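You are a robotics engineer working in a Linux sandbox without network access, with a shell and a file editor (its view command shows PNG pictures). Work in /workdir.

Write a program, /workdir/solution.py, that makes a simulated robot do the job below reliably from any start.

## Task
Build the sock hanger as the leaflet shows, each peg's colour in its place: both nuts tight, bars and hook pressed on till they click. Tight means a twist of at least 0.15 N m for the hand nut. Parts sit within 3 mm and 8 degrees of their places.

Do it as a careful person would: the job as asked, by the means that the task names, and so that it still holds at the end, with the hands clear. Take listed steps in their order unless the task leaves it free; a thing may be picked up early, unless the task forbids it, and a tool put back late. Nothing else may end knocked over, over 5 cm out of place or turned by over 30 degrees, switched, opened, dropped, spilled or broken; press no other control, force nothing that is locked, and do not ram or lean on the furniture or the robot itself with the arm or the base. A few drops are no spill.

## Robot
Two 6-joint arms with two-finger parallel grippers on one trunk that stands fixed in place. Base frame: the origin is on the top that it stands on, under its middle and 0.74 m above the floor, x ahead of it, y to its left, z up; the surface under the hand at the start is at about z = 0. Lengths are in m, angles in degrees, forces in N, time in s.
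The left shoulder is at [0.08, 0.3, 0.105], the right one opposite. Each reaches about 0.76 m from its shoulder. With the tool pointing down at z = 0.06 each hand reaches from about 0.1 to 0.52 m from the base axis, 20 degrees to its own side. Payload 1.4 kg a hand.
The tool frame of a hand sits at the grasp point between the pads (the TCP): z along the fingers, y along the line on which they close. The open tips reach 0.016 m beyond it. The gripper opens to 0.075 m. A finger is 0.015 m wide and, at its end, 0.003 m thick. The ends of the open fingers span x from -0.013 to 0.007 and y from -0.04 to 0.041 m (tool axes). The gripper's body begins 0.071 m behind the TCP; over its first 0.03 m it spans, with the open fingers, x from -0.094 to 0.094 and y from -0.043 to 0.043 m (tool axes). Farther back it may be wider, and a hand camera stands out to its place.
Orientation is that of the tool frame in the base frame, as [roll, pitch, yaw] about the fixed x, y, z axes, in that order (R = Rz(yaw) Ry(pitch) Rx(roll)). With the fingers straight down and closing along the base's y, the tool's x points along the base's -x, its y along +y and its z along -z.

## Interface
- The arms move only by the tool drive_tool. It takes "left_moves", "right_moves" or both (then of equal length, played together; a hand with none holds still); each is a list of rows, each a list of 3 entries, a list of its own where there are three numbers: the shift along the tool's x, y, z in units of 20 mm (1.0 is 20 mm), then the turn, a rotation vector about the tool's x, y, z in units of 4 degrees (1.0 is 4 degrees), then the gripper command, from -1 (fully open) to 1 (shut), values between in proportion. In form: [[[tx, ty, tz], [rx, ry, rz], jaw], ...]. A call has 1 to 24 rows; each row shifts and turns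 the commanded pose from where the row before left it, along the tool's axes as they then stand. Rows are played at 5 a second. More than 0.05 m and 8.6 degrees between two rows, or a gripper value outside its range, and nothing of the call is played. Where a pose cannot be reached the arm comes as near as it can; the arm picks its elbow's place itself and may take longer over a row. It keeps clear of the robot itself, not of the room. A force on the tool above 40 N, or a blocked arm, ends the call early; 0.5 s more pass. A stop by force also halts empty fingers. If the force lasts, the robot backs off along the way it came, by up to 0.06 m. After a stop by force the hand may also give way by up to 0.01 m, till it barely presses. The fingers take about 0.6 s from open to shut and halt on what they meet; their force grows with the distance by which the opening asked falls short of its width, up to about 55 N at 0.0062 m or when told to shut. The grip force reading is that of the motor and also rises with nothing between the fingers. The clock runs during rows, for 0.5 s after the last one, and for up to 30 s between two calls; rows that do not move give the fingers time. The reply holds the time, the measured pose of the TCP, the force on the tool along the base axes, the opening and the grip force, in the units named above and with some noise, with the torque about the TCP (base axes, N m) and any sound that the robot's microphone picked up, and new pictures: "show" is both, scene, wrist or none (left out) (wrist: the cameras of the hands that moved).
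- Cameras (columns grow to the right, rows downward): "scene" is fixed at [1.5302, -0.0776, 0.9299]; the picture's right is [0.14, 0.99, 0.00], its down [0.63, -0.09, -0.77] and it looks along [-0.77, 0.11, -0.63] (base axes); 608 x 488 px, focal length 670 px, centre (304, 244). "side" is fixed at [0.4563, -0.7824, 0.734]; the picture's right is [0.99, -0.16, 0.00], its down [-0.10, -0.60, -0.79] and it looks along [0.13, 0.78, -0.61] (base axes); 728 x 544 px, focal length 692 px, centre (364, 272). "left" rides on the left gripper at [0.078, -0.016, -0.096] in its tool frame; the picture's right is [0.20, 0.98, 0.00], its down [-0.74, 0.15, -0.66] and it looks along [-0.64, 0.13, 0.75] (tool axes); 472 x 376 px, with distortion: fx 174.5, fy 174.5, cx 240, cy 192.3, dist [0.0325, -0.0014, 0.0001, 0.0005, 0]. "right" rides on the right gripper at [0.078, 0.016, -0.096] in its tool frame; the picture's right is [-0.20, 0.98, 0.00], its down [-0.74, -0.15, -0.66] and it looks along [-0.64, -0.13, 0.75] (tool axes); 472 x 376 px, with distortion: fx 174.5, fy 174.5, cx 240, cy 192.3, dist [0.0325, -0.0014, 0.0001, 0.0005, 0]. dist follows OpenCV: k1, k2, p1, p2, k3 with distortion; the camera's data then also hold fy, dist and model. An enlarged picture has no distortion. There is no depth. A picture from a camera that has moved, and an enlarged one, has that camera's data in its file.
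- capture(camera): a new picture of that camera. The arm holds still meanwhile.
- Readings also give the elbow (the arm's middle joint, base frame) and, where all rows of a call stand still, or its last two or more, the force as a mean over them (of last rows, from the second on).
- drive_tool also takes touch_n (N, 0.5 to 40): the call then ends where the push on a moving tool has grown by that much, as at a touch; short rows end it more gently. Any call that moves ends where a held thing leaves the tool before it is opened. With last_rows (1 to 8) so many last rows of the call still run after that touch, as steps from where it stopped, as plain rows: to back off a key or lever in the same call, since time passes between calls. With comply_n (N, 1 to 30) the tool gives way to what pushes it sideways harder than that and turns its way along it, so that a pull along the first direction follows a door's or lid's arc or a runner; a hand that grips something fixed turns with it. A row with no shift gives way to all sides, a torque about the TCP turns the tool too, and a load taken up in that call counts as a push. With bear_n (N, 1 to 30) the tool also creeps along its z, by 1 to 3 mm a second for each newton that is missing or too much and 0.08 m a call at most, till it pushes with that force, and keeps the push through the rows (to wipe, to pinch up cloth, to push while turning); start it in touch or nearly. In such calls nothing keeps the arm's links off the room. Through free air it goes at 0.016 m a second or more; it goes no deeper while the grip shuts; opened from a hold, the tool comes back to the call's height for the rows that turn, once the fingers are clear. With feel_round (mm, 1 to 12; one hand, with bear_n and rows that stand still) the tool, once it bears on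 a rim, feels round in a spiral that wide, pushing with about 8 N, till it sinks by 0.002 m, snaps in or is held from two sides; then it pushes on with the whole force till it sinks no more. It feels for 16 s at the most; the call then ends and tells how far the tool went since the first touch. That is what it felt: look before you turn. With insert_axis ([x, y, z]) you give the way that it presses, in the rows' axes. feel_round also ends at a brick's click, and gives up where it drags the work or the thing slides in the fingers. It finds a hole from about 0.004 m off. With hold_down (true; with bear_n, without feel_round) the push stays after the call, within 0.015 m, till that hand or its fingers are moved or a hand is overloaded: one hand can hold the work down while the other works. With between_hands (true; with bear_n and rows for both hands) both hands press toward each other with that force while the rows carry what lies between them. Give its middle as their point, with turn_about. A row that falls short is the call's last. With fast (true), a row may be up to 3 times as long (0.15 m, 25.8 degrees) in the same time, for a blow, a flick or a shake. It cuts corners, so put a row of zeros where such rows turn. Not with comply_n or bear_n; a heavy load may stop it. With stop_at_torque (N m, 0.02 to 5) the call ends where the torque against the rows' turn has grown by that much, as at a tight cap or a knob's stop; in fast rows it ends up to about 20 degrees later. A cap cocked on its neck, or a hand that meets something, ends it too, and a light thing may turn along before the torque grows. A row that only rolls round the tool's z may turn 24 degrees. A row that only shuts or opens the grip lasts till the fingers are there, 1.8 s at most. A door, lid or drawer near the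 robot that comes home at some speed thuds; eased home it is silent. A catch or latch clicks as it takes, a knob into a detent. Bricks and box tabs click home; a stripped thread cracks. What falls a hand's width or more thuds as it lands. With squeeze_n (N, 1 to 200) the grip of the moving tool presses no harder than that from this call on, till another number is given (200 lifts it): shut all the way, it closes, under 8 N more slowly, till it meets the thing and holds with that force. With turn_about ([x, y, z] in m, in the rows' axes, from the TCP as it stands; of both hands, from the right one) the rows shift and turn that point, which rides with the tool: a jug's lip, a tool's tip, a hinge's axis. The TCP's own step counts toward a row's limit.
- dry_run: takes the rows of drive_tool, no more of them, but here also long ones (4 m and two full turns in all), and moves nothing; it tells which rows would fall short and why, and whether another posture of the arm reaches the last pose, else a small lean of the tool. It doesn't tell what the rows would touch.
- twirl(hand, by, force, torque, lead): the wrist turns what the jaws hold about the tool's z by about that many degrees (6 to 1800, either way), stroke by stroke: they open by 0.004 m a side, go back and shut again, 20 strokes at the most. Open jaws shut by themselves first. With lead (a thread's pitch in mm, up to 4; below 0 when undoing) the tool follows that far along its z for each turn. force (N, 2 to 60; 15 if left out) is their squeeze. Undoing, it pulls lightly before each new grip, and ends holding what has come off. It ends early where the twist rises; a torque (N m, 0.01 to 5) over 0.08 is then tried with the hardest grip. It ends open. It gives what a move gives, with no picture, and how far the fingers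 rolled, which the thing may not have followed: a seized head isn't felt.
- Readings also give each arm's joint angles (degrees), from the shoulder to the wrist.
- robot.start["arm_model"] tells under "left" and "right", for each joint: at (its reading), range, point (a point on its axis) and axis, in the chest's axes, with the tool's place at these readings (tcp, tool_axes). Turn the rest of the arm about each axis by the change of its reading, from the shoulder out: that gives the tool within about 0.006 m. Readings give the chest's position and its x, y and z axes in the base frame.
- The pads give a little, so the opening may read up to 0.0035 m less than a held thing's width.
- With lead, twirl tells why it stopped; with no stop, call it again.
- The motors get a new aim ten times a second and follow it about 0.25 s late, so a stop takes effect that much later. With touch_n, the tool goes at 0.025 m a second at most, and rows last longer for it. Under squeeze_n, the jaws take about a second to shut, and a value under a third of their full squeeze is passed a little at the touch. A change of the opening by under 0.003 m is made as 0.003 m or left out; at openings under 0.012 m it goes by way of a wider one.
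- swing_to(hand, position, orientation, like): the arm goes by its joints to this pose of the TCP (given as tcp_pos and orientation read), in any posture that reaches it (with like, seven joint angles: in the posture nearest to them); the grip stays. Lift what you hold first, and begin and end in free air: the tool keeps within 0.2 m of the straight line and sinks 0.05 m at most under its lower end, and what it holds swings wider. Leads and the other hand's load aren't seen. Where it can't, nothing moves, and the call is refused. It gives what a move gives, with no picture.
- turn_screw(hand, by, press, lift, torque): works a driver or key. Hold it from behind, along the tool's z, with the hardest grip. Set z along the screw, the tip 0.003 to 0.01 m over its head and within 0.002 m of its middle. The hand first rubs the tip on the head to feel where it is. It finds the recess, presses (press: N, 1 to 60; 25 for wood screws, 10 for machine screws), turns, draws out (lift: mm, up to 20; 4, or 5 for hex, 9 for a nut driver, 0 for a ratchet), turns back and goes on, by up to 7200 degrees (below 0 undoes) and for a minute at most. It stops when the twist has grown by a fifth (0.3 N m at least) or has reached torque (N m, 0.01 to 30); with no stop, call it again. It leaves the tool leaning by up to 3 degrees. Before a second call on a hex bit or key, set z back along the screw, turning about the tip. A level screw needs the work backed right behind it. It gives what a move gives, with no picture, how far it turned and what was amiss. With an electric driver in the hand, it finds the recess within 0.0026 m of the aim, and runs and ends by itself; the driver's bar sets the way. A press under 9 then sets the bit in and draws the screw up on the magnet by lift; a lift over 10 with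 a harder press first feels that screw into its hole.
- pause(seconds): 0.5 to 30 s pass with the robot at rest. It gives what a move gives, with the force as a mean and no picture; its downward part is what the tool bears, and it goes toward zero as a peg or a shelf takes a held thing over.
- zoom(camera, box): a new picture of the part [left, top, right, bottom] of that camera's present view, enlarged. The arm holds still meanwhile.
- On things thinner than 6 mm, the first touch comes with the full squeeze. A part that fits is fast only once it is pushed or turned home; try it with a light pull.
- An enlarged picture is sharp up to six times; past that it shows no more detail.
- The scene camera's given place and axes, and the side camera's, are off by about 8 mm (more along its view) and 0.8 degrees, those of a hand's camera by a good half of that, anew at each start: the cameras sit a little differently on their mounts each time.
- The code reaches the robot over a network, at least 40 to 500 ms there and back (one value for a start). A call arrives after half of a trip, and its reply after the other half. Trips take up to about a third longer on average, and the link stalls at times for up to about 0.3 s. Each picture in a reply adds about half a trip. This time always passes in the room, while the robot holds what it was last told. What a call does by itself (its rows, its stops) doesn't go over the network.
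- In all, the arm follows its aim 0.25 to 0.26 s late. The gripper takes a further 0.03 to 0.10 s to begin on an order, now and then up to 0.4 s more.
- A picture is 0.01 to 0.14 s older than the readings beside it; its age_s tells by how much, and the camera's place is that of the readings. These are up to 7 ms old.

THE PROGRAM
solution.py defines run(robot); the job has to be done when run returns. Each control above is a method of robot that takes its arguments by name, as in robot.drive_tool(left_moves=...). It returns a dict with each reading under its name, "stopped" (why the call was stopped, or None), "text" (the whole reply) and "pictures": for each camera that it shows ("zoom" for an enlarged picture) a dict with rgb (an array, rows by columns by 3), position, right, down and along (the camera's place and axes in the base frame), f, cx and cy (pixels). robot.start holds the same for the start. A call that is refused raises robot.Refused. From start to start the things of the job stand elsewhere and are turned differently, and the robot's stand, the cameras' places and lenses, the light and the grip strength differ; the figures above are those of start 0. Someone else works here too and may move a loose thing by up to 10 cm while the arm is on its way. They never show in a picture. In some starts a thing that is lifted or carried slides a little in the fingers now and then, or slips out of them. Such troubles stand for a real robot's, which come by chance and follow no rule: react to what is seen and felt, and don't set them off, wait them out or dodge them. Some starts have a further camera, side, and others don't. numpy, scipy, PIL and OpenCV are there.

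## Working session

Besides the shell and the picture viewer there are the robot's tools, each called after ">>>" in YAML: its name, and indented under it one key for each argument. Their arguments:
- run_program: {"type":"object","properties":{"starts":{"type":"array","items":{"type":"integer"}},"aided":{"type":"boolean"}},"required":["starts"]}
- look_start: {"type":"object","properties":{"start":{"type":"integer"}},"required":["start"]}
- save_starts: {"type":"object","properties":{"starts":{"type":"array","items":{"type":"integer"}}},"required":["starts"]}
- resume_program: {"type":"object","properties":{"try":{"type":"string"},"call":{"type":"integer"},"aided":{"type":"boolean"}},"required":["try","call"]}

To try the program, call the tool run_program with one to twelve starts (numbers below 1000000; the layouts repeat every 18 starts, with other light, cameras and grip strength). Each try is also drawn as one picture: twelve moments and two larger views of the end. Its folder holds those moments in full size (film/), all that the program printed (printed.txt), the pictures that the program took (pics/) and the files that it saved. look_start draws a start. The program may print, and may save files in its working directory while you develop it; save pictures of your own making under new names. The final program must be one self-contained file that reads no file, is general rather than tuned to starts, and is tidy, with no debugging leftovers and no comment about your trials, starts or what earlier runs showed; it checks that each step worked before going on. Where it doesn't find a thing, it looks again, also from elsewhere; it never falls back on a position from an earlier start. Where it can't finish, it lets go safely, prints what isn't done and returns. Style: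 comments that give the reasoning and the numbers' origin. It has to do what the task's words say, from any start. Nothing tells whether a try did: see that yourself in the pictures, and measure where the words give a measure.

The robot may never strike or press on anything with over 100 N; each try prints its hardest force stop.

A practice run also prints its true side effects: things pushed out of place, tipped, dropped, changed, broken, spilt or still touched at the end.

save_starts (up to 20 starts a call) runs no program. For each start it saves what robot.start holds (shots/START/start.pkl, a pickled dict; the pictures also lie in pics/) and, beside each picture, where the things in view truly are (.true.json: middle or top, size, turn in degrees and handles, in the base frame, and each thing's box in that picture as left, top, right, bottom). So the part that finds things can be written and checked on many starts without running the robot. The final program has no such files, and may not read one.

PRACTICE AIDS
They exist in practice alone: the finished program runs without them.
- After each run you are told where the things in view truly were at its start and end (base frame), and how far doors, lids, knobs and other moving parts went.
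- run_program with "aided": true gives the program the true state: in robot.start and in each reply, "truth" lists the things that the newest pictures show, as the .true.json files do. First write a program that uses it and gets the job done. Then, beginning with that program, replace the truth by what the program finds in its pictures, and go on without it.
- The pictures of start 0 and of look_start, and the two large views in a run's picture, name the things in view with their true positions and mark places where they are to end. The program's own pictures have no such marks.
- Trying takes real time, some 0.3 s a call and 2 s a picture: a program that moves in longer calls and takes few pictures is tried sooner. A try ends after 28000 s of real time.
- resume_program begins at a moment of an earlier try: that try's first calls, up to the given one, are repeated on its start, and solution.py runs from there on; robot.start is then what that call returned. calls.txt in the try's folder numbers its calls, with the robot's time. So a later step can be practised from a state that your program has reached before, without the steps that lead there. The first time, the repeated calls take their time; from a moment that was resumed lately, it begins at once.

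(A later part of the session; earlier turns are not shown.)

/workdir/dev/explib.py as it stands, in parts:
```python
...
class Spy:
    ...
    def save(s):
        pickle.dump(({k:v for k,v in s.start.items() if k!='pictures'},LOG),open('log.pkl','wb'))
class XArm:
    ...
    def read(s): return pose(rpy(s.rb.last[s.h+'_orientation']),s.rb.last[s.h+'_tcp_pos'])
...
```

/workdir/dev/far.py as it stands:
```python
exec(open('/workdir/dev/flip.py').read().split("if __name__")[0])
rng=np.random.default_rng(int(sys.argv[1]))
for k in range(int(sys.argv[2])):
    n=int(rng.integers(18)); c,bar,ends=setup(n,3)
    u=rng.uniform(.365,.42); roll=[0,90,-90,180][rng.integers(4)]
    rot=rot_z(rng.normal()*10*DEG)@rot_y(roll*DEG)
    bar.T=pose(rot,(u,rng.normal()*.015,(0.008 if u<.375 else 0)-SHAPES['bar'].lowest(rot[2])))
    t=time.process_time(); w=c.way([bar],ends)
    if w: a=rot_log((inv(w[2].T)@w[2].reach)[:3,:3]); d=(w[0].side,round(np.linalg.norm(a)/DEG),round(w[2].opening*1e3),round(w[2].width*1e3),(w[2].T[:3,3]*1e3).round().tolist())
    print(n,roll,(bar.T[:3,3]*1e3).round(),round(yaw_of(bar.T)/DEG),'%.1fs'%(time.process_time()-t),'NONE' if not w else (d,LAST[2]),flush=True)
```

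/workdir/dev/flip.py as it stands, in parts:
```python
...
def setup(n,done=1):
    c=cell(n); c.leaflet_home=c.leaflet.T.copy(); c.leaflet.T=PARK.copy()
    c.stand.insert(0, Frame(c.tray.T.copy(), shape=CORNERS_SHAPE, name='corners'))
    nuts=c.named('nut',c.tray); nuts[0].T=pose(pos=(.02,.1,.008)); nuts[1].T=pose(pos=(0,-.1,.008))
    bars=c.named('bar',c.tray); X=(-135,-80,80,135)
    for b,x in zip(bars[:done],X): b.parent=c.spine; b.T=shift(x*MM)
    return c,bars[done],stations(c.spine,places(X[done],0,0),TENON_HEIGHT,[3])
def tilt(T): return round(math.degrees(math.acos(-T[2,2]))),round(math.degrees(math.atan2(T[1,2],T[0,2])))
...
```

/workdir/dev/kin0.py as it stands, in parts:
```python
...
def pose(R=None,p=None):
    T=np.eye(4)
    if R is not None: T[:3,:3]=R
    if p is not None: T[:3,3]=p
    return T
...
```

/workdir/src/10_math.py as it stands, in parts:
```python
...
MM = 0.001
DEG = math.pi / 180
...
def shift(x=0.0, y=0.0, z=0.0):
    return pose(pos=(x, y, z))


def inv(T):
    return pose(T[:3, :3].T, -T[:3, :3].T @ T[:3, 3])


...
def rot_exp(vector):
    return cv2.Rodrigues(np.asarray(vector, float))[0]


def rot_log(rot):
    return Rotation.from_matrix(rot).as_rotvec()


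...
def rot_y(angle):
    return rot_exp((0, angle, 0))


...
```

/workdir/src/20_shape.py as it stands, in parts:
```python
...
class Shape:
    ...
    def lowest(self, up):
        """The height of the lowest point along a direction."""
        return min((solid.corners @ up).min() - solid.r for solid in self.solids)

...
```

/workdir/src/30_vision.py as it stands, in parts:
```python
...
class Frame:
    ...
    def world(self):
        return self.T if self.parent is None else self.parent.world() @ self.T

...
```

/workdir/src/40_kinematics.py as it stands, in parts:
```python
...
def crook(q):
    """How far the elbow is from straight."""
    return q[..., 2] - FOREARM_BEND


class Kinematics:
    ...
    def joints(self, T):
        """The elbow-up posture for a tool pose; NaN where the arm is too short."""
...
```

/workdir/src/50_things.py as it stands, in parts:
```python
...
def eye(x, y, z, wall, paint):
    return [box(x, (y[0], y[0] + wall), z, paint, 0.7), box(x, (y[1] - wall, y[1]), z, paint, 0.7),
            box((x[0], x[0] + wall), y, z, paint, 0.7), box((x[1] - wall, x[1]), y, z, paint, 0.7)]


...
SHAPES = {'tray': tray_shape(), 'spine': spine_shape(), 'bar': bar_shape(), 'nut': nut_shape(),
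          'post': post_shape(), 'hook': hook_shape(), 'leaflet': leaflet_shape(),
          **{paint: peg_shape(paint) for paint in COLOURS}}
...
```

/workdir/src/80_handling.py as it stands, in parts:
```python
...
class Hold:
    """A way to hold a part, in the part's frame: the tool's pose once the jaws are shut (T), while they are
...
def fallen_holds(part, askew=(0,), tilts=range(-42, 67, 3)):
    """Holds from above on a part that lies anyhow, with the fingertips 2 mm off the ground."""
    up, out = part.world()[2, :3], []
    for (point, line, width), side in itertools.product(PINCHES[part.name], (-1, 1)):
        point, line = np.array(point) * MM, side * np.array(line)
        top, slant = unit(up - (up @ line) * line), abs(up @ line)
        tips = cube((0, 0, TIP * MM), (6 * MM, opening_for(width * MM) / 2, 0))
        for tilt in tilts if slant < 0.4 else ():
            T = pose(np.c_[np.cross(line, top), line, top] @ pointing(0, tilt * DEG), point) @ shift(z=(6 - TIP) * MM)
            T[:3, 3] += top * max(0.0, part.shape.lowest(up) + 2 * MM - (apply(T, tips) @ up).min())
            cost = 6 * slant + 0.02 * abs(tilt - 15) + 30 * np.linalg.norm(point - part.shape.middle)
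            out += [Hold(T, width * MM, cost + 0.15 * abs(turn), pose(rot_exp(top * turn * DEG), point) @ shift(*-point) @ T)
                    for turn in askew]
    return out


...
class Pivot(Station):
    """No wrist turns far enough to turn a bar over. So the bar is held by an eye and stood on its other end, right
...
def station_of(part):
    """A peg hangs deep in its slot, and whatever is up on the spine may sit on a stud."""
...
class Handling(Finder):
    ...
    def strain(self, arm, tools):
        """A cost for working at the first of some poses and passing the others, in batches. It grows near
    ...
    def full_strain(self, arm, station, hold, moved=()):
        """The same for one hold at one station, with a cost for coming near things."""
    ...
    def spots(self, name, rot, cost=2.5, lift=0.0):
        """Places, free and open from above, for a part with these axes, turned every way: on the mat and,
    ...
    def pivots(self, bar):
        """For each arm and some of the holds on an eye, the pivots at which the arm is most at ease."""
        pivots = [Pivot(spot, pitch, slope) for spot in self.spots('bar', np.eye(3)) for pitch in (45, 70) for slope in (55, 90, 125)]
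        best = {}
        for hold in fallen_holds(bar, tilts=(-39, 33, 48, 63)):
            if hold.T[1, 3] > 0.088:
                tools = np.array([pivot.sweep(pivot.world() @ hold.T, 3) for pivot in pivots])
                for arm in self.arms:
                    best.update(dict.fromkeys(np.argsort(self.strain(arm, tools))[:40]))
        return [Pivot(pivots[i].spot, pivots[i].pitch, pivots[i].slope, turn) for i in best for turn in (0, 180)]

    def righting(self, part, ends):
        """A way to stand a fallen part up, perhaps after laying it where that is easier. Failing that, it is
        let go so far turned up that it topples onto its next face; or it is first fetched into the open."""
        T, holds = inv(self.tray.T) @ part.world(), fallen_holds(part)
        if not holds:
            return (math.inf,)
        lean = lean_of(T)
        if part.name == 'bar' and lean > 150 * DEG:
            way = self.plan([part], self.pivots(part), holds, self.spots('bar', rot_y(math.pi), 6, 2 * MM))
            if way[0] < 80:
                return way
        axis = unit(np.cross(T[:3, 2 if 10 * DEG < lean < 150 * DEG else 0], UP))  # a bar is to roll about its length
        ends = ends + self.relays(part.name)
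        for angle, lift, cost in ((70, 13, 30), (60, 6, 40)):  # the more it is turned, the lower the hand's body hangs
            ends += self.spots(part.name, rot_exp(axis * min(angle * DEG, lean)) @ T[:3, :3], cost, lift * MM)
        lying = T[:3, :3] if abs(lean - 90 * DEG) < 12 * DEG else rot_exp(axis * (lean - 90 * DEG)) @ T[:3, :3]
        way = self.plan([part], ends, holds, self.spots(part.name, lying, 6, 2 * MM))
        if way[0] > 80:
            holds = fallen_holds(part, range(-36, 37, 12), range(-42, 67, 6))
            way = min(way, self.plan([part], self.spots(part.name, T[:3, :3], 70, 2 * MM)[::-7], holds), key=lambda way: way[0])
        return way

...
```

```bash
cd /workdir; export OMP_NUM_THREADS=1 OPENBLAS_NUM_THREADS=1
python3 - <<'EOF'
import sys; sys.path.insert(0,'/workdir/dev'); from ed import Ed
e=Ed('src/80_handling.py')
e.rep('''            out += [Hold(T, width * MM, cost + 0.15 * abs(turn), pose(rot_exp(top * turn * DEG), point) @ shift(*-point) @ T)
                    for turn in askew]
''','''            for turn in askew:
                reach = pose(rot_exp(top * turn * DEG), point) @ shift(*-point) @ T
                out.append(Hold(T, width * MM, cost + 0.15 * abs(turn), reach))
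                out[-1].opening += 0.035 * math.tan(abs(turn) * DEG)  # or a finger would come down on the part
''')
e.rep("holds = fallen_holds(part, range(-36, 37, 12), range(-42, 67, 6))","holds = fallen_holds(part, range(-48, 49, 12), range(-42, 73, 6))")
e.rep('''        pivots = [Pivot(spot, pitch, slope) for spot in self.spots('bar', np.eye(3)) for pitch in (45, 70) for slope in (55, 90, 125)]
''','''        pivots = [Pivot(*each) for each in itertools.product(self.spots('bar', np.eye(3)), (45, 70), (55, 90, 125))]
''')
e.save()
EOF
timeout 550 python3 dev/far.py 1 16
```

```text
8 -90 [417. -20.  10.] 3 6.0s NONE
4 90 [388.   9.  10.] -5 4.6s NONE
11 -90 [367.   8.  18.] 0 4.7s (('right', 36, 53, 14, [7.0, -92.0, 7.0]), np.float32(89.8))
14 90 [408.   9.  10.] -5 4.7s NONE
17 0 [387.  -4.   0.] -8 6.1s NONE
0 180 [380.  15.  14.] -167 6.8s NONE
13 180 [405.  -6.  14.] 178 6.6s NONE
13 0 [418.  32.   0.] -1 5.6s NONE
7 -90 [408.  10.  10.] 20 4.6s NONE
7 0 [394.   3.   0.] -16 5.9s NONE
8 -90 [412.  -1.  10.] -7 4.8s NONE
6 180 [393.   1.  14.] -179 7.3s NONE
0 0 [410.   5.   0.] 9 5.8s NONE
15 0 [409.  13.   0.] -5 5.5s NONE
3 180 [412. -19.  14.] 180 6.7s NONE
11 90 [365. -15.  18.] 3 4.7s (('right', 36, 53, 14, [-7.0, -92.0, 7.0]), np.float32(89.9))
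```

```bash
cd /workdir; export OMP_NUM_THREADS=1 OPENBLAS_NUM_THREADS=1
cat > dev/far2.py <<'EOF'
exec(open('/workdir/dev/flip.py').read().split("if __name__")[0])
c,bar,ends=setup(3,3)
arm=c.arms[1]
for u in (.37,.385,.40,.415):
  for roll in (0,90):
    rot=rot_y(roll*DEG)
    bar.T=pose(rot,(u,0,-SHAPES['bar'].lowest(rot[2])))
    holds=fallen_holds(bar, range(-72, 73, 12), range(-42, 79, 6))
    st=station_of(bar)
    tools=np.array([st.world()@h.reach for h in holds])
    s=c.strain(arm,tools[:,None])
    ok=np.argsort(s)[:40]
    out=[]
    for i in ok:
        if s[i]<1e4:
            h=holds[i]; a=rot_log((inv(h.T)@h.reach)[:3,:3])
            out.append((round(float(s[i])),round(float(min(c.full_strain(arm,st,h),9999))),round(np.linalg.norm(a)/DEG),tilt(tools[i])[0],round(float(crook(arm.joints(tools[i]))/DEG))))
    print(u,roll,out[:10])
EOF
python3 dev/far2.py
```

```text
0.37 0 [(2, 9999, 48, 48, 34), (2, 9999, 36, 48, 32), (2, 9999, 60, 48, 31), (10, 9999, 24, 48, 22), (12, 9999, 72, 48, 21)]
0.37 90 [(3, 9999, 48, 48, 30), (4, 9999, 36, 48, 27), (4, 9999, 60, 48, 27), (66, 9999, 24, 48, 14), (72, 9999, 72, 48, 14)]
0.385 0 [(6, 9999, 48, 48, 25), (11, 9999, 60, 48, 21), (13, 9999, 36, 48, 20)]
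0.385 90 [(19, 9999, 48, 48, 18), (74, 9999, 60, 48, 14)]
0.4 0 []
0.4 90 []
0.415 0 []
0.415 90 []
```

```bash
cd /workdir; export OMP_NUM_THREADS=1 OPENBLAS_NUM_THREADS=1
python3 - <<'EOF'
import sys; sys.path.insert(0,'/workdir/dev'); from ed import Ed
e=Ed('src/80_handling.py')
e.rep("holds = fallen_holds(part, range(-48, 49, 12), range(-42, 73, 6))","holds = fallen_holds(part, range(-36, 37, 12), range(-42, 67, 6))")
e.save()
EOF
timeout 550 python3 dev/flip.py 1 3; diff -r src dev/src_057; cat src/60_arm.py
```

```text
8 2 [-144. -233.   14.] -19 3.1s ('Pivot', 70, 90, [np.float32(17.0), 132, [('right', [-144.0, -233.0, 14.0], (36, 71), 136), ('right', [-65.0, -249.0, 89.0], (74, 120), 130)]])
13 3 [339.   9.  34.] -178 6.8s ('Station', '', '', [np.float32(84.3), 19, [('right', [339.0, 9.0, 34.0], (48, 92), 36), ('right', [-60.0, -235.0, 16.0], (48, 119), 131)]])
15 1 [-176. -242.   14.] 1 11.5s ('Station', '', '', [np.float32(26.5), 2011, [('right', [-176.0, -242.0, 14.0], (30, 91), 128), ('right', [140.0, -100.0, 24.0], (30, 0), 52), ('right', [140.0, -100.0, 24.0], (39, 0), 63), ('right', [-63.0, -209.0, 89.0], (71, 31), 114)]])
diff -r src/80_handling.py dev/src_057/80_handling.py
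105,108c105,106
<             for turn in askew:
<                 reach = pose(rot_exp(top * turn * DEG), point) @ shift(*-point) @ T
<                 out.append(Hold(T, width * MM, cost + 0.15 * abs(turn), reach))
<                 out[-1].opening += 0.035 * math.tan(abs(turn) * DEG)  # or a finger would come down on the part
---
>             out += [Hold(T, width * MM, cost + 0.15 * abs(turn), pose(rot_exp(top * turn * DEG), point) @ shift(*-point) @ T)
>                     for turn in askew]
317c315
<         pivots = [Pivot(*each) for each in itertools.product(self.spots('bar', np.eye(3)), (45, 70), (55, 90, 125))]
---
>         pivots = [Pivot(spot, pitch, slope) for spot in self.spots('bar', np.eye(3)) for pitch in (45, 70) for slope in (55, 90, 125)]


# ---------------------------------------------------------------- the arms

class Trouble(Exception):
    """A step did not work out."""

    def report(self):
        print(f'Trying again, as {self}.')


class Camera:
    def __init__(self, name, picture, frame):
        self.name, self.frame = name, frame
        self.f, self.centre = picture['f'], np.array([picture['cx'], picture['cy']])
        self.size = np.array(np.shape(picture['rgb'])[1::-1])

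    def box_round(self, points):
        """The part of the picture that holds these points, in the picture's own shape."""
        local = apply(inv(self.frame.world()), points)
        pixels = np.clip(self.centre + self.f * local[:, :2] / np.maximum(local[:, 2:], 0.01), 0, self.size)
        half = self.size / 2 * np.clip(np.max(np.ptp(pixels, axis=0) / self.size), 1 / 6, 1)
        middle = np.clip((pixels.min(0) + pixels.max(0)) / 2, half, self.size - half)
        return [int(round(v)) for v in (*(middle - half), *(middle + half))]


class Arm:
    """Joint vectors come in three kinds: as aimed (`aim`), as read (`q`), and as they truly are.
    Friction parts the first two; offsets, sag and play part the last two."""

    STIFFNESS = np.array([80, 80, 80, 10, 10, 10])  # N m a radian, from pressing on the mat
    MASSES = np.array([1.3, 0.85, 0.8, 0.8])  # kg, rough: the three links and the hand
    # How far a joint's aim is ahead of it, when it comes to rest going back and going forth.
    LAG = np.array([[-0.25, -1.3, -0.7, -0.64, -0.37, -0.25], [0.25, 0.75, 0.42, 0.22, 0.31, 0.25]]) * DEG
    BAND = (LAG[1] - LAG[0]) / 2
    SCATTER = np.array([0.1, 0.13, 0.4, 0.38, 0.1, 0.1]) * DEG  # how much that differs from move to move
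    # The errors that the pictures reveal: the base's pose and, for each joint, its offset, its sag for each N m,
    # its gear's slack, and what is left over near one posture. Their sizes are from fits of the hand to pictures.
    BASE, OFFSET, SAG, SLACK, PLAY = (slice(i, i + 6) for i in range(0, 30, 6))
    SLACK_SIZE = np.array([0.135, 0.01, 0.01, 0.01, 0.06, 0.05]) * DEG  # weight takes it up in the middle joints
    PLAY_SIZE = np.array([0.1, 0.15, 0.2, 0.3, 0.25, 0.25]) * DEG
    ERROR_SIZES = np.r_[np.array([14, 8, 4]) * MM, np.array([0.4, 0.5, 1]) * DEG, np.array([0.5, 0.7, 0.7, 3, 1.8, 2.8]) * DEG,
                        np.array([0.01, 0.1, 0.15, 0.8, 0.8, 0.8]) * DEG, 0.5 * SLACK_SIZE, PLAY_SIZE]

    def __init__(self, robot, side):
        start, self.robot, self.side = robot.start, robot, side
        self.kin = Kinematics(start['arm_model'][side], start['chest position'])
        if side == 'right':
            self.kin.low[0] = -48 * DEG  # any farther, the hand is past the table's edge, among things that aren't mapped
        self.errors, self.slack = np.zeros(30), np.zeros(6)
        self.errors[self.SLACK] = self.SLACK_SIZE
        self.errors[self.SAG] = np.array([0, 0.1, 0.15, 0.6, 0.6, 0.6]) * DEG
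        self.lag, self.lag_var = self.LAG.copy(), np.tile(0.3 * self.BAND, (2, 1)) ** 2

        self.hand = Frame(self.tool_reading(start), name=side)
        self.told_mount = inv(self.hand.T) @ camera_pose(start['pictures'][side])
        self.camera = Camera(side, start['pictures'][side], Frame(self.told_mount.copy(), spread(5, 0.5), self.hand))
        self.palm = Frame(np.eye(4), None, self.hand, palm_shape(self.told_mount), 'palm')
        self.palm_skin = self.palm.shape.skin(16 * MM)
        self.extremes = np.concatenate([self.palm.shape.solids[0].corners[4:], self.palm.shape.solids[-1].corners[::2]])
        self.fingers = [Frame(np.eye(4), None, self.hand, FINGER_SHAPES[s], 'finger') for s in (-1, 1)]
        self.links = [Frame(np.eye(4), shape=shape, name='link') for shape in LINK_SHAPES]
        self.foot = Frame(shift(*self.kin.base), shape=FOOT_SHAPE, name='foot')
        self.aim, self.jaw, self.load, self.held = None, -1.0, None, 0.0
        self.bear()

        # The hand is degrees off its reading; yet pointing down straight ahead, its tips are off by millimetres only.
        self.q = self.seen_at = self.kin.joints(self.hand.T) * (0, 1, 1, 1, 0, 0)
        cov, rates = np.diag(self.ERROR_SIZES ** 2), self.error_rates()[:3]
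        at_tips = rates @ cov @ rates.T + (7 * MM) ** 2 * np.eye(3)
        self.cov = self.first_cov = cov - cov @ rates.T @ np.linalg.solve(at_tips, rates @ cov)
        self.strayed = 0.0
        self.read(start)

    def bodies(self):
        return [self.palm] + self.fingers + self.links

    # --- where the hand truly is

    def bear(self, force=(0, 0, 0), point=(0, 0, 0)):
        """From now on the joints are aimed so as to stand a force (base axes) at a point of the tool."""
        self.outer = np.array(force, float), np.array(point, float)

    def outer_torques(self, q):
        force, point = self.outer
        return force @ self.kin.jacobian(q, apply(self.kin.tool(q), point))[:3]

    def strength(self, q, point):
        """How hard a point of the tool can press down. A joint that is aimed 23 degrees past its place
        counts as blocked, and the robot stops at 40 N, which its reading reaches some newtons early."""
        levers = self.kin.jacobian(q, apply(self.kin.tool(q), point))[2]
        return min(34.0, 20 * DEG / np.abs(levers / self.STIFFNESS).max())

    def torques(self, q):
        """What the arm's weight and the outer force put on each joint."""
        T, points, axes = self.kin.chain(q)
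        centres = np.r_[(points[1:4] + points[2:5]) / 2, [apply(T, (-0.035, 0, -0.1))]]
        weights = np.einsum('jk,jmk->jm', axes, np.cross(centres - points[:, None], -9.81 * UP)) * self.MASSES
        return np.sum(weights * (np.arange(4) >= np.array([0, 0, 1, 2, 3, 3])[:, None]), 1) + self.outer_torques(q)

    def bend(self, q, way=0):
        """True joints less read ones. In its gear's slack a joint lags the way that it last went."""
        return (self.errors[self.OFFSET] + self.errors[self.PLAY] + self.errors[self.SAG] * self.torques(q)
                - self.errors[self.SLACK] * np.where(way, way, self.slack))

    def base(self):
        return step_pose(shift(*self.kin.base), self.errors[self.BASE]) @ shift(*-self.kin.base)

    def joints(self, tools=None):
        """True joints for true tool poses (the present one if left out)."""
        return self.kin.joints(inv(self.base()) @ (self.hand.T if tools is None else tools))

    def reading_for(self, true, way=0):
        return true - self.bend(true - self.bend(self.q), way)

    def error_rates(self):
        """How the hand moves, along its own axes, with each of the errors."""
        true = self.q + self.bend(self.q)
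        T, J = self.kin.tool(true), self.kin.jacobian(true)
        base = np.eye(6)
        base[:3, 3:] = np.cross(np.eye(3), T[:3, 3] - self.kin.base).T
        return np.kron(np.eye(2), T[:3, :3].T) @ np.c_[base, J, J * self.torques(self.q), -J * self.slack, J]

    def set_joints(self, q):
        # What the other errors leave over holds for some 20 degrees round the posture of the last look.
        strayed = max(self.strayed, np.abs(q - self.seen_at).max())
        scale = np.ones(30)
        scale[self.PLAY] = kept = math.exp((self.strayed - strayed) / (20 * DEG))
        moved = np.abs(q - self.q).max() > 0.1 * DEG
        self.errors, self.cov, self.strayed = self.errors * scale, self.cov * np.outer(scale, scale), strayed
        self.cov[self.PLAY, self.PLAY] += np.diag(self.PLAY_SIZE ** 2) * (1 - kept ** 2 + 0.04 * moved)
        self.slack = np.clip(self.slack + (q - self.q) / self.SLACK_SIZE, -1, 1)
        self.q = q
        self.place()

    def place(self):
        T, points, axes = self.kin.chain(self.q + self.bend(self.q))
        H = self.error_rates()
        self.hand.T, self.hand.cov = self.base() @ T, H @ self.cov @ H.T + spread(0.05, 0.02)
        for link, a, b in zip(self.links, points[1:], points[2:]):
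            link.T = self.base() @ pose(np.c_[np.cross(axes[1], unit(b - a)), axes[1], unit(b - a)], a)

    def learn_place(self, before, cov):
        """Takes a fitted pose of the hand (it was thought at `before`) into the errors."""
        gain = self.cov @ self.error_rates().T @ np.linalg.inv(self.hand.cov)
        fitted = self.hand.T
        self.cov = self.cov - gain @ (self.hand.cov - cov) @ gain.T
        self.errors = self.errors + gain @ pose_step(before, fitted)
        self.place()
        self.errors[self.PLAY] += np.nan_to_num(self.joints(fitted) - self.joints())
        self.seen_at, self.strayed = self.q, 0.0
        self.place()

    def trust(self, cov):
        self.cov = cov
        self.place()

    def tool_reading(self, reply):
        angles = Rotation.from_euler('xyz', reply[self.side + '_orientation'], degrees=True)
        return pose(angles.as_matrix(), reply[self.side + '_tcp_pos'])

    def read(self, reply):
        # The tool's pose is told ten times finer than the joint angles are.
        q = self.kin.joints(self.tool_reading(reply))
        told = self.kin.from_reading(reply[self.side + '_joint angles'])
        self.set_joints(q if np.all(np.abs(q - told) < 0.5 * DEG) else told)
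        self.width, self.force = reply[self.side + '_grip_width'], np.array(reply[self.side + '_wrist_force'])
        for finger, side in zip(self.fingers, (-1, 1)):
            finger.T = shift(y=side * self.width / 2)

    # --- the arm as an obstacle

    def skin(self, opening):
        return np.concatenate([self.palm_skin] + [FINGER_SKINS[s] + (0, s * opening / 2, 0) for s in (-1, 1)])

    def layout(self, joints):
        """Tool poses, and points along the links, for a batch of true joints."""
        tools, points, _ = self.kin.chain(joints)
        parts = np.linspace(0, 1, 6)[:, None, None, None]
        along = points[:, 1:4] + parts * (points[:, 2:5] - points[:, 1:4])
        return self.base() @ tools, apply(self.base(), np.moveaxis(along, 0, 1).reshape(len(tools), -1, 3))

    # --- moving

    def raised(self, T, height):
        """A tool pose lifted by the shoulder alone. Unlike a straight lift, this is never out of reach."""
        out, base = unit((apply(T, -TCP_FROM_WRIST) - self.kin.base) * (1, 1, 0)), shift(*self.kin.base)
        return base @ pose(rot_exp(np.cross(out, UP) * height / (out @ (T[:3, 3] - self.kin.base)))) @ inv(base) @ T

    def hover(self, T, back=8 * MM):
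        """Where the open fingers are clear of what they hold at T; a finger that is underneath has to be drawn out."""
        return T @ shift(z=-0.03) if abs(T[2, 1]) > 0.45 else self.raised(T @ shift(z=-back), 0.022)

    def aim_for(self, q, way=0):
        """The aim that brings the readings to q, for joints that come moving this way (-1, 0 or 1)."""
        back, forth = self.lag
        return q + (back + forth + way * (forth - back)) / 2 - self.outer_torques(q) / self.STIFFNESS

    def learn_lag(self, before, way):
        """Each joint that was sent one way shows how far it trails that way (a Kalman filter for each)."""
        self.lag_var += min(1.0, 0.003 + np.abs(self.q - before).max() / (60 * DEG)) * (0.15 * self.BAND) ** 2
        if self.aim is not None:
            gain = self.lag_var / (self.lag_var + self.SCATTER ** 2) * (np.array([[-1], [1]]) == way)
            miss = np.clip(self.aim - self.aim_for(self.q, way), -3 * self.SCATTER, 3 * self.SCATTER)
            self.lag = np.clip(self.lag + gain * miss, self.LAG - self.BAND, self.LAG + self.BAND)
            self.lag_var *= 1 - gain

    def swing(self, aim):
        """Sets the joints' aim outright, whatever it was before."""
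        T = self.kin.tool(aim)
        reply = self.robot.swing_to(hand=self.side, position=T[:3, 3].tolist(), like=self.kin.to_reading(aim),
                                    orientation=Rotation.from_matrix(T[:3, :3]).as_euler('xyz', degrees=True).tolist())
        self.aim = aim
        return self.took(reply)

    def regain_aim(self):
        """Rows start from the aim, so a lost one is set anew; failing that, it is close to the readings."""
        if self.aim is None:
            with contextlib.suppress(self.robot.Refused):
                self.swing(self.aim_for(self.q))
        if self.aim is None:
            self.aim = self.aim_for(self.q)

    def took(self, reply):
        self.read(reply)
        if reply['stopped'] or any(key.startswith(self.side + ' hand out of reach') for key in reply):
            self.aim = None  # the robot has changed the aim, and doesn't tell to what
        if self.load is not None and ('left the tool' in str(reply['stopped']) or self.width < min(2 * MM, self.held - MM)):
            part, self.load = self.load, None
            part.T, part.parent = part.world(), ROOM
            self.bear()
            raise Trouble(f'the {part} slipped from the fingers')
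        return reply

    def nudge(self, T, free=True):
        """One step to a tool pose, each joint aimed past its mark by what friction holds back.
        A joint that is right already is aimed at its place, where friction keeps it."""
        true = self.joints(T)
        if self.kin.margin(true) < -6 * DEG:
            raise Trouble(f'out of the {self.side} arm\'s reach')
        before, step = self.q, self.reading_for(true) - self.q
        way = np.sign(step) * (np.abs(step) > 0.3 * self.SCATTER)
        try:
            reply = self.swing(self.aim_for(self.reading_for(true, way), way))
        except self.robot.Refused as refusal:
            raise Trouble(f'the {self.side} arm would not move ({refusal})')
        self.learn_lag(before, way * free)
        return reply

    def settle(self, T, within=1.5 * MM, tries=6):
        """Nudges till the TCP is this close to a pose along each axis; every step scatters a little."""
        for _ in range(tries):
            turn = np.linalg.norm(pose_step(self.hand.T, T)[3:])
            if np.all(np.abs(T[:3, 3] - self.hand.T[:3, 3]) < within) and turn < 1.5 * DEG:
                break
            self.nudge(T)

    def play(self, aims, **options):
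        """Plays joint aims as rows, halving steps that are too long for one; the present aim holds still."""
        self.regain_aim()
        aims = list(aims)
        while True:
            tools = self.kin.tool(np.array([self.aim] + aims))
            steps = [np.round(pose_step(a, b), 9) for a, b in zip(tools, tools[1:])]
            long = [np.linalg.norm(s[:3]) > 0.049 or np.linalg.norm(s[3:]) > 8.5 * DEG for s in steps]
            if not any(long):
                break
            i = long.index(True)
            aims.insert(i, (([self.aim] + aims)[i] + aims[i]) / 2)
        rows = [[(s[:3] / 0.02).tolist(), (s[3:] / (4 * DEG)).tolist(), float(self.jaw)] for s in steps]
        for first in range(0, len(rows), 24):
            try:
                reply = self.robot.drive_tool(**{self.side + '_moves': rows[first:first + 24]}, **options)
            except self.robot.Refused as refusal:
                raise Trouble(f'the {self.side} arm would not move ({refusal})')
            self.aim = aims[:first + 24][-1]
            self.took(reply)
            if self.aim is None:
                break
        return reply

    def follow(self, path, pace=1.0, free=True, **options):
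        """Goes along a dense path of true joints, easing in and out; at pace 1, a row is 3/4 of the longest allowed.
        Only a `free` move, which touches nothing, shows how far the joints trail."""
        tools = self.kin.tool(path)
        steps = np.array([pose_step(a, b) for a, b in zip(tools, tools[1:])])
        cost = np.maximum(np.linalg.norm(steps[:, :3], axis=1) / 0.038, np.linalg.norm(steps[:, 3:], axis=1) / (6.5 * DEG))
        done = np.r_[0, np.cumsum(np.maximum(cost, np.abs(np.diff(path, axis=0)).max(1) / (9 * DEG)) + 1e-9)] / pace
        count = 2
        while True:
            speed = np.minimum(1, np.minimum(0.45 * np.arange(1, count + 1), 0.3 * np.arange(count, 0, -1)))
            if speed.sum() >= done[-1]:
                break
            count += 1
        marks = np.cumsum(speed) / speed.sum() * done[-1]
        before, way, aims = self.q, np.zeros(6), []
        stuck = before
        for true in np.transpose([np.interp(marks, done, column) for column in path.T]):
            want = self.reading_for(true)
            way = np.where(np.abs(want - stuck) > 0.15 * DEG, np.sign(want - stuck), way)
            stuck = np.where(np.abs(want - stuck) > 0.15 * DEG, want, stuck)
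            aims.append(np.clip(self.aim_for(self.reading_for(true, way), way), self.kin.low, self.kin.high))
        reply = self.play(aims, **options)
        self.slack = np.where(way, way, self.slack)
        self.place()
        self.learn_lag(before, way * free)
        return reply

    def line(self, A, B):
        """True joints along the straight way between two tool poses."""
        step = pose_step(A, B)
        count = int(max(np.linalg.norm(step[:3]) / 0.012, np.linalg.norm(step[3:]) / (3 * DEG))) + 2
        return self.joints(np.array([step_pose(A, part * step) for part in np.linspace(0, 1, count)]))

    def slide(self, T, pace=0.6, **options):
        path = self.line(self.hand.T, T)
        if self.kin.margin(path).min() < -6 * DEG:
            raise Trouble(f'out of the {self.side} arm\'s reach')
        return self.follow(path, pace, **options)

    def set_jaws(self, opening, squeeze=None):
        self.jaw = float(np.clip(1 - 2 * opening / FULL_OPENING, -1, 1))
        self.regain_aim()
        return self.play([self.aim], **({'squeeze_n': squeeze} if squeeze else {}))
```

```bash
cd /workdir; cat src/70_cell.py; cat dev/e32.py; cat dev/hooks.py
```

```text
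# ---------------------------------------------------------------- the workplace

def cube(middle, half):
    return np.asarray(middle) + np.array(list(np.ndindex(2, 2, 2))) * 2 * np.asarray(half) - half


def spaced(path, step):
    """The same path of joints in even steps."""
    done = np.r_[0, np.cumsum(np.linalg.norm(np.diff(path, axis=0) * (1, 1, 1, 0.6, 0.6, 0.4), axis=1) + 1e-9)]
    marks = np.linspace(0, done[-1], int(done[-1] / step) + 3)
    return np.transpose([np.interp(marks, done, column) for column in path.T])


def relaxed(path, faults):
    """Bends a path, like a taut string, away from where it has faults (Gauss-Newton)."""
    for turn in range(26):
        path = spaced(path, max(5 - 0.17 * turn, 2.2 - 0.02 * turn) * DEG)
        trials = path[1:-1, None] + 0.002 * np.eye(7, 6, -1)
        miss = faults(trials.reshape(-1, 6)).reshape(len(trials), 7, -1) + 4 * MM
        if turn > 15 and miss.max() < 2.5 * MM:
            break
        weight = (miss[:, :1] > 0) / np.sqrt(1 + np.sum(miss[:, :1] > 0, 2, keepdims=True))
        rates = (miss[:, 1:] - miss[:, :1]) / 0.002 * weight
        bend = np.diff(np.eye(len(path)), 2, axis=0)
        tension = 0.002 * np.kron(bend.T @ bend + 0.01 * np.eye(len(path)), np.eye(6))[6:-6, 6:-6]
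        pull = (rates @ (miss[:, :1] * weight).transpose(0, 2, 1)).ravel() + 0.002 * (bend.T @ bend @ path)[1:-1].ravel()
        step = np.linalg.solve(block_diag(*(rates @ rates.transpose(0, 2, 1))) + tension + 0.001 * np.eye(len(pull)), pull)
        path[1:-1] -= np.clip(step, -5 * DEG, 5 * DEG).reshape(-1, 6)
    return path


class Cell:
    """All that is known of the workplace, with the means to look at it and to move in it."""

    # Postures in which an arm is well out of the other one's way.
    HOME = {'left': np.array([-6, -25, 75, 76, 0, 0]) * DEG, 'right': np.array([-45, 20, 55, 80, 0, 0]) * DEG}

    def __init__(self, robot):
        self.robot, pictures = robot, robot.start['pictures']
        self.arms = [Arm(robot, side) for side in ('left', 'right')]
        self.fixed = [Camera(name, pictures[name], Frame(camera_pose(pictures[name]), spread((8, 8, 14), 0.8)))
                      for name in ('scene', 'side') if name in pictures]
        self.stand = [Frame(np.eye(4), shape=TRUNK_SHAPE, name='trunk')] + [arm.foot for arm in self.arms]
        self.things, self.random = [], np.random.default_rng(0)
        self.missed = []  # things that are being looked for, and may yet be where they were

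    def add(self, name, T, parent=ROOM):
        self.things.append(Frame(T, None, parent, SHAPES[name], name))
        return self.things[-1]

    def other(self, arm):
        return self.arms[arm is self.arms[0]]

    def kit(self):
        return [thing for thing in self.things if thing.name != 'leaflet']

    def scene(self):
        return self.things + self.stand + [body for arm in self.arms for body in arm.bodies()]

    # --- looking

    def snap(self, camera, points=None):
        """An enlarged picture of the region that holds these points (the whole view if left out)."""
        arm = next((arm for arm in self.arms if arm.camera is camera), None)
        if arm and crook(arm.q) < 40 * DEG:
            self.robot.pause(seconds=0.8)  # an outstretched arm quivers after a move
        box = [0, 0, *map(int, camera.size)] if points is None else camera.box_round(points)
        picture = self.robot.zoom(camera=camera.name, box=box)['pictures']['zoom']
        if arm:
            q = arm.kin.joints(camera_pose(picture) @ inv(arm.told_mount))
            arm.set_joints(q if np.all(np.abs(q - arm.q) < 2 * DEG) else arm.q)
        return View(picture, camera.frame)

    def refit_tray(self):
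        """The tray slides a little under side loads, and more if something catches on it."""
        region = apply(self.tray.T, cube((0, 0, 0.06), (0.3, 0.12, 0.06)))
        views = [self.snap(camera, region) for camera in self.fixed]
        for doubt, tries in ((4, 1), (15, 4), (40, 6)):
            self.tray.cov = standing(doubt, doubt / 4)
            fit = Fit(views, self.kit(), self.scene(), [self.tray]).solve(tries)
            say('tray', pose_step(fit.priors[0], self.tray.T) * MMD)
            if fit.agrees():
                return
            fit.undo()

    def fit(self, shots, free, bodies, attempts=4):
        """Takes pictures (each shot is a camera and a region), and fits the `free` frames to them, and with
        these the cameras and hands concerned. If the views don't bear that out, it waits till all is still
        and tries harder with new ones, then looks whether the tray has slid, then doubts the hands."""
        views = [self.snap(*shot) for shot in shots]
        eyes = [view.eye for view in views]
        arms = {arm: arm.cov for arm in self.arms if any(arm.hand in frame.chain() for frame in eyes + bodies)}
        free = [arm.hand for arm in arms] + [camera.frame for camera in self.fixed if camera.frame in eyes] + free
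        unsure = any(np.trace(arm.hand.cov[:3, :3]) > (8 * MM) ** 2 for arm in arms)
        for attempt in range(attempts if arms else 2):
            if attempt == 1:
                self.robot.pause(seconds=1.5)
                views = [self.snap(*shot) for shot in shots]
            if attempt == 2:
                self.refit_tray()
            if attempt == 3:
                views = views + [self.snap(arm.camera) for arm in arms if arm.camera.frame in eyes]
                for arm in arms:
                    arm.trust(arm.cov + arm.first_cov)
            fit = Fit(views, bodies, self.scene(), free).solve(5 if attempt or unsure else 1)
            if fit.agrees():
                return fit
            fit.undo()
        for arm, cov in arms.items():
            arm.trust(cov)
        return fit

    def keep(self, fit, body=None, least=0.4):
        """Undoes a fit that is not borne out or doesn't show the body. Else the hands and the fixed cameras
        are calibrated by it, though not beyond some tenths of a millimetre, as the shapes have their faults."""
        if not (fit.agrees() and fit.shows(body, least)):
            fit.undo()
            return False
        for arm in self.arms:
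            if arm.hand in fit.free:
                info = np.linalg.inv(fit.cov_of(arm.hand) + spread(0.25, 0.1)) + 0.02 * np.linalg.inv(arm.hand.cov)
                arm.learn_place(fit.priors[fit.free.index(arm.hand)], np.linalg.inv(info))
        for camera in self.fixed:
            if camera.frame in fit.free:
                camera.frame.cov = fit.cov_of(camera.frame) + spread((0.3, 0.3, 1), 0.02)
        return True

    def find_mount(self, arm):
        """The fingers, open and nearly shut, show where the camera truly sits on the hand."""
        tip = cube((-0.02, 0, -0.012), (0.032, 0.014, 0.034))
        for opening in (FULL_OPENING, 0.02):
            arm.set_jaws(opening)
            tips = np.concatenate([apply(finger.world(), tip) for finger in arm.fingers])
            fit = Fit([self.snap(arm.camera, tips)], arm.fingers, self.scene(), [arm.camera.frame]).solve()
            if fit.support()[0] < 0.4:
                fit.undo()
                return False
            arm.camera.frame.cov = fit.cov + spread(0.4, 0.1)
        return True

    # --- moving

    def gaps(self, arm, joints, opening, ignore=(), load=None, reach=0.03):
        """The gap from each point of an arm and its load to all else, for a batch of true joints."""
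        tools, links = arm.layout(joints)
        skin = arm.skin(opening)
        if load is not None:
            skin = np.r_[skin, apply(load.T, SKINS[load.name])]
        points = skin @ tools[:, :3, :3].transpose(0, 2, 1) + tools[:, None, :3, 3]
        shoulder, upper = links[:, :1], unit(links[:, 3:4] - links[:, :1])
        along = np.clip(np.sum((points - shoulder) * upper, 2, keepdims=True), 0, UPPER_ARM)
        own = np.linalg.norm(points - shoulder - along * upper, axis=2) - LINK_RADIUS - 8 * MM
        of_skin = np.minimum(np.minimum(points[..., 2], own), reach)
        of_links = np.full(links.shape[:2], reach + LINK_RADIUS)
        low, high = points.min(1), points.max(1)
        for body in self.scene() + self.missed:
            if body in ignore or body is arm.load or body in arm.bodies():
                continue
            T = body.world()
            corners = apply(T, cube(body.shape.middle, (body.shape.high - body.shape.low) / 2))
            near = np.nonzero(np.all((high > corners.min(0) - reach) & (low < corners.max(0) + reach), 1))[0]
            if len(near):
                of_skin[near] = np.minimum(of_skin[near], body.shape.gap(apply(inv(T), points[near]), reach))
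            if body.name == 'corners' or (body is not arm.foot and corners[:, 2].max() > 0.135):
                of_links = np.minimum(of_links, body.shape.gap(apply(inv(T), links), reach + LINK_RADIUS))
        if load is not None and load.shape.radius > 0.15:  # it moves with the arm, so it may come 1 cm nearer to it
            T = tools @ load.T
            to_load = load.shape.gap((links - T[:, None, :3, 3]) @ T[:, :3, :3], reach + LINK_RADIUS)
            of_links = np.minimum(of_links, to_load + 0.01)
        return np.c_[of_skin, of_links - LINK_RADIUS]

    def route(self, arm, goal, opening, room, lean=math.pi):
        """A path of true joints that keeps `room` from things (near its ends, what these have)
        and leans the hand by no more than `lean`; None if none is found."""
        start = arm.joints()
        ends = np.array([start, goal])
        had, tips = self.gaps(arm, ends, opening, load=arm.load, reach=room), arm.kin.tool(ends)
        least, play = np.minimum(had.min(0) - MM, 4 * MM), min(4 * DEG, *arm.kin.margin(ends))

        def faults(joints):
            """By how much each demand is missed, in metres or, for angles, as an arc of 0.2 m."""
            tools = arm.kin.tool(joints)
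            away = np.linalg.norm(tools[:, None, :3, 3] - tips[:, :3, 3], axis=2)
            need = np.minimum(room, (had.min(1) - 4 * MM + 0.12 * away).min(1))
            leaning = np.arccos(np.clip((tools[:, :3, :3] @ tips[0, 2, :3])[:, 2], -1, 1))
            return np.c_[np.maximum(need[:, None], least) - self.gaps(arm, joints, opening, load=arm.load, reach=room + 6 * MM),
                         0.2 * (leaning - lean), 0.2 * (play - 2 * DEG - arm.kin.margin(joints))]

        # Drawing the shoulder back raises the hand from any posture. Plain arches come first, then bent
        # ones, which may miss the demands by a little more each time.
        arches = [np.array([start, start - back, goal - back, goal]) for back in np.outer((0, 6, 12, 22), np.eye(6)[1] * DEG)]
        for k, arch in enumerate(arches + arches[::-1]):
            path = spaced(arch if k < len(arches) else relaxed(arch, faults), 1.5 * DEG)
            allowed = max(MM, (k - 3) * max(1.2 * MM, 0.13 * had.min()))
            if all(faults(path[i::5]).max() < allowed for i in range(min(5, len(path)))):
                return path
        return None

    def draw_back(self, arm):
        """Draws a load out from under things, level and toward the wrist, if that way is free."""
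        T = shift(*-0.06 * unit((arm.hand.T[:3, 2] + 0.3 * (arm.hand.T[:3, 3] - arm.kin.base)) * (1, 1, 0))) @ arm.hand.T
        path = arm.line(arm.hand.T, T)
        if arm.load is None or arm.kin.margin(path).min() <= 0 or self.gaps(arm, path[1:], arm.width, load=arm.load).min() <= MM:
            return False
        arm.slide(T, 0.4)
        return True

    def travel(self, arm, T, opening=None, pace=1.0, room=0.018, lean=math.pi):
        """Goes round things to a tool pose or a posture. The room allows for an arm that cuts corners."""
        goal = arm.joints(T) if np.ndim(T) == 2 else T
        if arm.kin.margin(goal) < -3 * DEG:
            raise Trouble(f'out of the {arm.side} arm\'s reach')
        for attempt in range(4):
            path = self.route(arm, goal, max(arm.width, opening or 0), room, lean)
            if path is not None:
                break
            if attempt == 3 or not self.draw_back(arm):
                raise Trouble(f'no free way for the {arm.side} arm')
        if opening is not None:
            arm.jaw = 1 - 2 * opening / FULL_OPENING
        ahead = path
        for _ in range(3):
            stopped = arm.follow(ahead, pace)['stopped']
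            if not stopped:
                return
            # A laden arm can trail so far that it counts as blocked. If it meets no force, it goes on more slowly.
            at, pace = np.abs(path - arm.joints()).max(1).argmin(), 0.6 * pace
            if 'blocked' not in stopped or np.linalg.norm(arm.force) > 8:
                break
            ahead = np.r_[[arm.joints()], path[at:]]
        if arm.load is not None:  # it goes back the way it came, as there may be nothing under it here
            arm.follow(np.r_[[arm.joints()], path[at::-1]], pace)
        raise Trouble(f'the {arm.side} arm was stopped: {stopped}')

    def rest(self, arm):
        if np.abs(arm.joints() - self.HOME[arm.side]).max() > 3 * DEG:
            self.travel(arm, self.HOME[arm.side])
def main(rb):
    c=Job(rb); rb.cell=c
    try: stages(c)
    except Exception:
        say(traceback.format_exc()[-500:]); checkpoint(c,'fail'); c.give_up()
run=guarded(main,1)


# ================= DEV HOOKS =================
import pickle,time,traceback
np.set_printoptions(precision=2,suppress=True,linewidth=190)
LOG=[]; FITS=[]; MMD=np.array([1e3]*3+[1/DEG]*3)
KIT=pose(rot_z(-45*DEG),(0.5165,-0.0075,0))
def at(u,v,z,a=0): return KIT@pose(rot_z(a*DEG),np.array([u,v,z])*MM)
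def kp(u,v,z,heading,tilt,roll=0): return KIT@pose(pointing(heading*DEG,tilt*DEG,roll*DEG),np.array([u,v,z])*MM)
class Spy:
    me=None
    def __init__(s,robot): s.r=robot; s.start=robot.start; s.Refused=robot.Refused; s.n=0; s.t=robot.start.get('time',0); s.note={}; Spy.me=s; s.cell=None
    def __getattr__(s,name):
        if name.startswith('__'): raise AttributeError(name)
        f=getattr(s.r,name)
        def g(**kw):
            r=f(**kw); s.n+=1; s.t=r.get('time',s.t)
            rec={k:v for k,v in r.items() if k!='pictures'}
            rec['pictures']={c:{k:v for k,v in p.items() if k!='rgb'} for c,p in (r.get('pictures') or {}).items()}
            for p in (r.get('pictures') or {}).values(): p['call']=s.n
            LOG.append((s.n,name,kw,rec,dict(s.note,wall=time.time())))
            if r.get('stopped'): say('STOPPED',name,r['stopped'])
            extra=[k for k in r if k not in KNOWN and name!='zoom']
            extra=[k for k in extra if not k.startswith('stop')]
            if extra: say('EXTRA',{k:r[k] for k in extra})
            return r
        return g
    def save(s):
        pickle.dump(({k:v for k,v in s.start.items() if k!='pictures'},LOG,FITS),open('log.pkl','wb'))
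KNOWN={'stopped','text','time','pictures','chest position','chest axes','truth'}|{h+'_'+k for h in('left','right') for k in('tcp_pos','orientation','wrist_force','wrist_torque','grip_width','grasp_force','joint angles','elbow','mean force')}|{h+" joints allow a turn about the tool's z of" for h in('left','right')}
LINES=[]
def say(*a):
    LINES.append(f'[{Spy.me.n} {Spy.me.t:.0f}s] '+' '.join(str(x) for x in a))
_vinit=View.__init__
def _vi(self,picture,eye):
    _vinit(self,picture,eye); self.call=picture.get('call',0); self.pic={k:v for k,v in picture.items() if k!='rgb'}
View.__init__=_vi
_solve=Fit.solve
def _fs(self,tries=1):
    t=time.process_time(); _solve(self,tries)
    FITS.append(dict(n=Spy.me.n,views=[(v.call,v.pic,v.eye.world()) for v in self.views],bodies=[(b.name,b.world(),b in self.bodies,b in self.free) for b in self.scene],
        sup={(v.call,self.scene.index(b)):(float(h.mean()) if len(h) else 0,len(h)) for (v,b),h in self.matched.items()},free=[(f.name,f.world(),np.sqrt(np.diag(self.cov_of(f)))) for f in self.free],strayed=self.strayed(),
        arms={a.side:(a.q.copy(),a.hand.T.copy(),a.camera.frame.T.copy(),a.width) for a in Spy.me.cell.arms} if Spy.me.cell else {},cpu=time.process_time()-t,note=dict(Spy.me.note)))
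    st=self.strayed().reshape(-1,6)*MMD
    say('fit',len(FITS)-1,'%.2f/%d'%self.support()+('' if self.agrees() else ' BAD'+str([round(self.support(None,v)[0],2) for v in self.views]))+(' x%d'%tries if tries>1 else ''),' '.join(f'{f.name or "cam"}:{np.linalg.norm(x[:3]):.1f},{np.linalg.norm(x[3:]):.1f}'+('(%.2f/%d)'%self.support(f) if f.shape is not None else '') for f,x in zip(self.free,st)),'cpu%.1f'%FITS[-1]['cpu'])
    return self
Fit.solve=_fs
def guarded(fn,tail=25):
    def run(robot):
        rb=Spy(robot)
        try: fn(rb)
        except Exception: say(traceback.format_exc()[-900:])
        finally:
            rb.save(); open('trace.txt','w').write('\n'.join(LINES)+'\n'); print('\n'.join(LINES[-tail:] if tail else [l for l in LINES if '] fit ' not in l][-12:]))
    return run
ROW=[['blue','yellow','yellow','blue','blue'],['yellow','red','blue','yellow','red']]
def known_survey(rb):
    c=TOP()(rb); rb.cell=c
    c.tray=c.add('tray',KIT.copy()); c.spine=c.add('spine',at(0,0,88))
    for i in range(4): c.add('bar',at(222.7+41*i,0,20))
    for r in (0,1):
        for i in range(5): c.add(ROW[r][i],at(RACK_ROWS[r],46*(i-2),76))
    c.add('nut',at(30,100,8)); c.add('nut',at(-30,100,8)); c.add('post',at(-335.3,55,8,90)); c.add('hook',at(-335.2,-85,8))
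    for t in c.things[1:]: t.T=inv(KIT)@t.T; t.parent=c.tray
    V=[View(rb.start['pictures'][k.name],k.frame) for k in c.fixed]; refs=list(c.things)
    c.leaflet=L=c.add('leaflet',at(-74,-173,0)); L.cov=spread((12,8,.01),(.01,.01,5))
    for v in V: c.keep(Fit([v],refs,c.scene(),[v.eye]).solve())
    best=None
    for a in (-8,-4,0,4,8):
        for u in (-60,-75,-90):
            L.T=at(u,-175,0,a); L.cov=spread((6,6,.01),(.01,.01,2)); f=Fit(V,[L],c.scene(),[L]); _solve(f); s=f.support()[0]
            if best is None or s>best[0]: best=(s,L.T)
    L.T=best[1]; say('leaflet',round(best[0],2),pose_step(KIT,L.T)*MMD)
    return c
def who(c,a,q,w,load=None):
    S=c.scene(); g0=c.gaps(a,q[None],w,ignore=S,load=load,reach=.03).min(); out={'own':round(g0*1e3,1)} if g0<.0299 else {}
    for b in S:
        g=c.gaps(a,q[None],w,ignore=[x for x in S if x is not b],load=load,reach=.03).min()
        if g<g0-1e-6: out[b.name+str(S.index(b))]=round(g*1e3,1)
    return {k:float(v) for k,v in out.items()}
_route=Cell.route
def _rt(self,arm,goal,opening,*a):
    t=time.process_time()
    try:
        r=_route(self,arm,goal,opening,*a)
        for q in (arm.joints(),goal) if r is None else (): say('noroute',q/DEG,who(self,arm,q,opening,arm.load))
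        return r
    finally:
        if time.process_time()-t>2: say('route cpu %.1f'%(time.process_time()-t))
Cell.route=_rt
import io,base64,zlib
def _shared():
    d={'shape:'+k:v for k,v in SHAPES.items()}; d.update({'fs%d'%k:v for k,v in FINGER_SHAPES.items()}); d.update({'ls%d'%k:v for k,v in enumerate(LINK_SHAPES)})
    d.update(foot=FOOT_SHAPE,trunk=TRUNK_SHAPE,robot=Spy.me,room=ROOM,unknown=UNKNOWN_SHAPE); d.update({'cls:'+k:v for k,v in globals().items() if isinstance(v,type) and v.__module__==Cell.__module__}); return d
def checkpoint(c,name):
    ids={id(v):k for k,v in _shared().items()}
    class P(pickle.Pickler):
        def persistent_id(s,o): return ids.get(id(o))
    f=io.BytesIO(); P(f,4).dump((Spy.me.n,c)); open(f'cp_{name}.pkl','wb').write(zlib.compress(f.getvalue())); say('checkpoint',name)
def restore(rb):
    sh=_shared()
    class U(pickle.Unpickler):
        def persistent_load(s,k): return sh[k]
    rb.n,c=U(io.BytesIO(zlib.decompress(base64.b64decode(CHECKPOINT)))).load(); rb.cell=c
    for a in c.arms:
        if len(a.errors)==24:
            C=np.diag(np.r_[np.zeros(18),(.5*a.SLACK_SIZE)**2,np.zeros(6)]); ix=np.r_[0:18,24:30]; C[np.ix_(ix,ix)]=a.cov; a.cov=C; a.errors=np.r_[a.errors[:18],a.SLACK_SIZE,a.errors[18:]]; a.slack=np.zeros(6)
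    c.__class__=TOP()
    for t in c.things[1:]:
        if t.parent is None: t.parent=ROOM
    c.tray.parent=ROOM; c.arms[1].kin.low[0]=-48*DEG
    if not hasattr(c,'leaflet_home'): c.leaflet_home=None
    c.missed=[]
    if not hasattr(c,'fast'): c.fast=set(); c.colours=COLOURS
    if not hasattr(c,'ends'): c.ends={t:[Station(t.parent,pose(rot_z(k*math.pi),t.T[:3,3]*(1,1,t.name!='bar')),.01,.003) for k in (0,1)] for t in c.things if t.parent not in (ROOM,c.tray)}
    for a in c.arms:
        a.held=getattr(a,'held',0); a.extremes=np.concatenate([a.palm.shape.solids[0].corners[4:], a.palm.shape.solids[-1].corners[::2]])
        if not hasattr(a,'first_cov'): a.first_cov=np.diag(a.ERROR_SIZES**2)
        if not hasattr(a,'lag_var'): a.lag,a.lag_var,a.seen_at,a.strayed=a.LAG.copy(),np.tile(0.3*a.BAND,(2,1))**2,a.q,0.0
    if type(rb.r).__name__=='Mock': rb.r.adopt(c)
    return c
def TOP(): return globals().get('Job') or Handling
def names(c,n): return [t for t in c.things if t.name==n]
def truth(rb,name):
    for e in LOG[::-1]:
        if 'truth' in e[3]: return [t for t in e[3]['truth'] if name in str(t.get('name'))]

def tilt(T): return round(math.degrees(math.acos(-T[2,2]))),round(math.degrees(math.atan2(T[1,2],T[0,2]))),(apply(T,(.006,0,.016))*1e3).round()

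def stages(c,first=None,last=None,skip=()):
    N='ready read parked staged loose bars post nut1 nut2 blue yellow red over back hook end'.split(); S=[(n,f) for n,(w,f) in zip(N,c.steps())]
    for n,f in S[N.index(first) if first else 0:N.index(last)+1 if last else None]:
        if n not in skip: t=time.process_time(); f(); checkpoint(c,n); say('cpu',round(time.process_time()-t))
HM=[]
```

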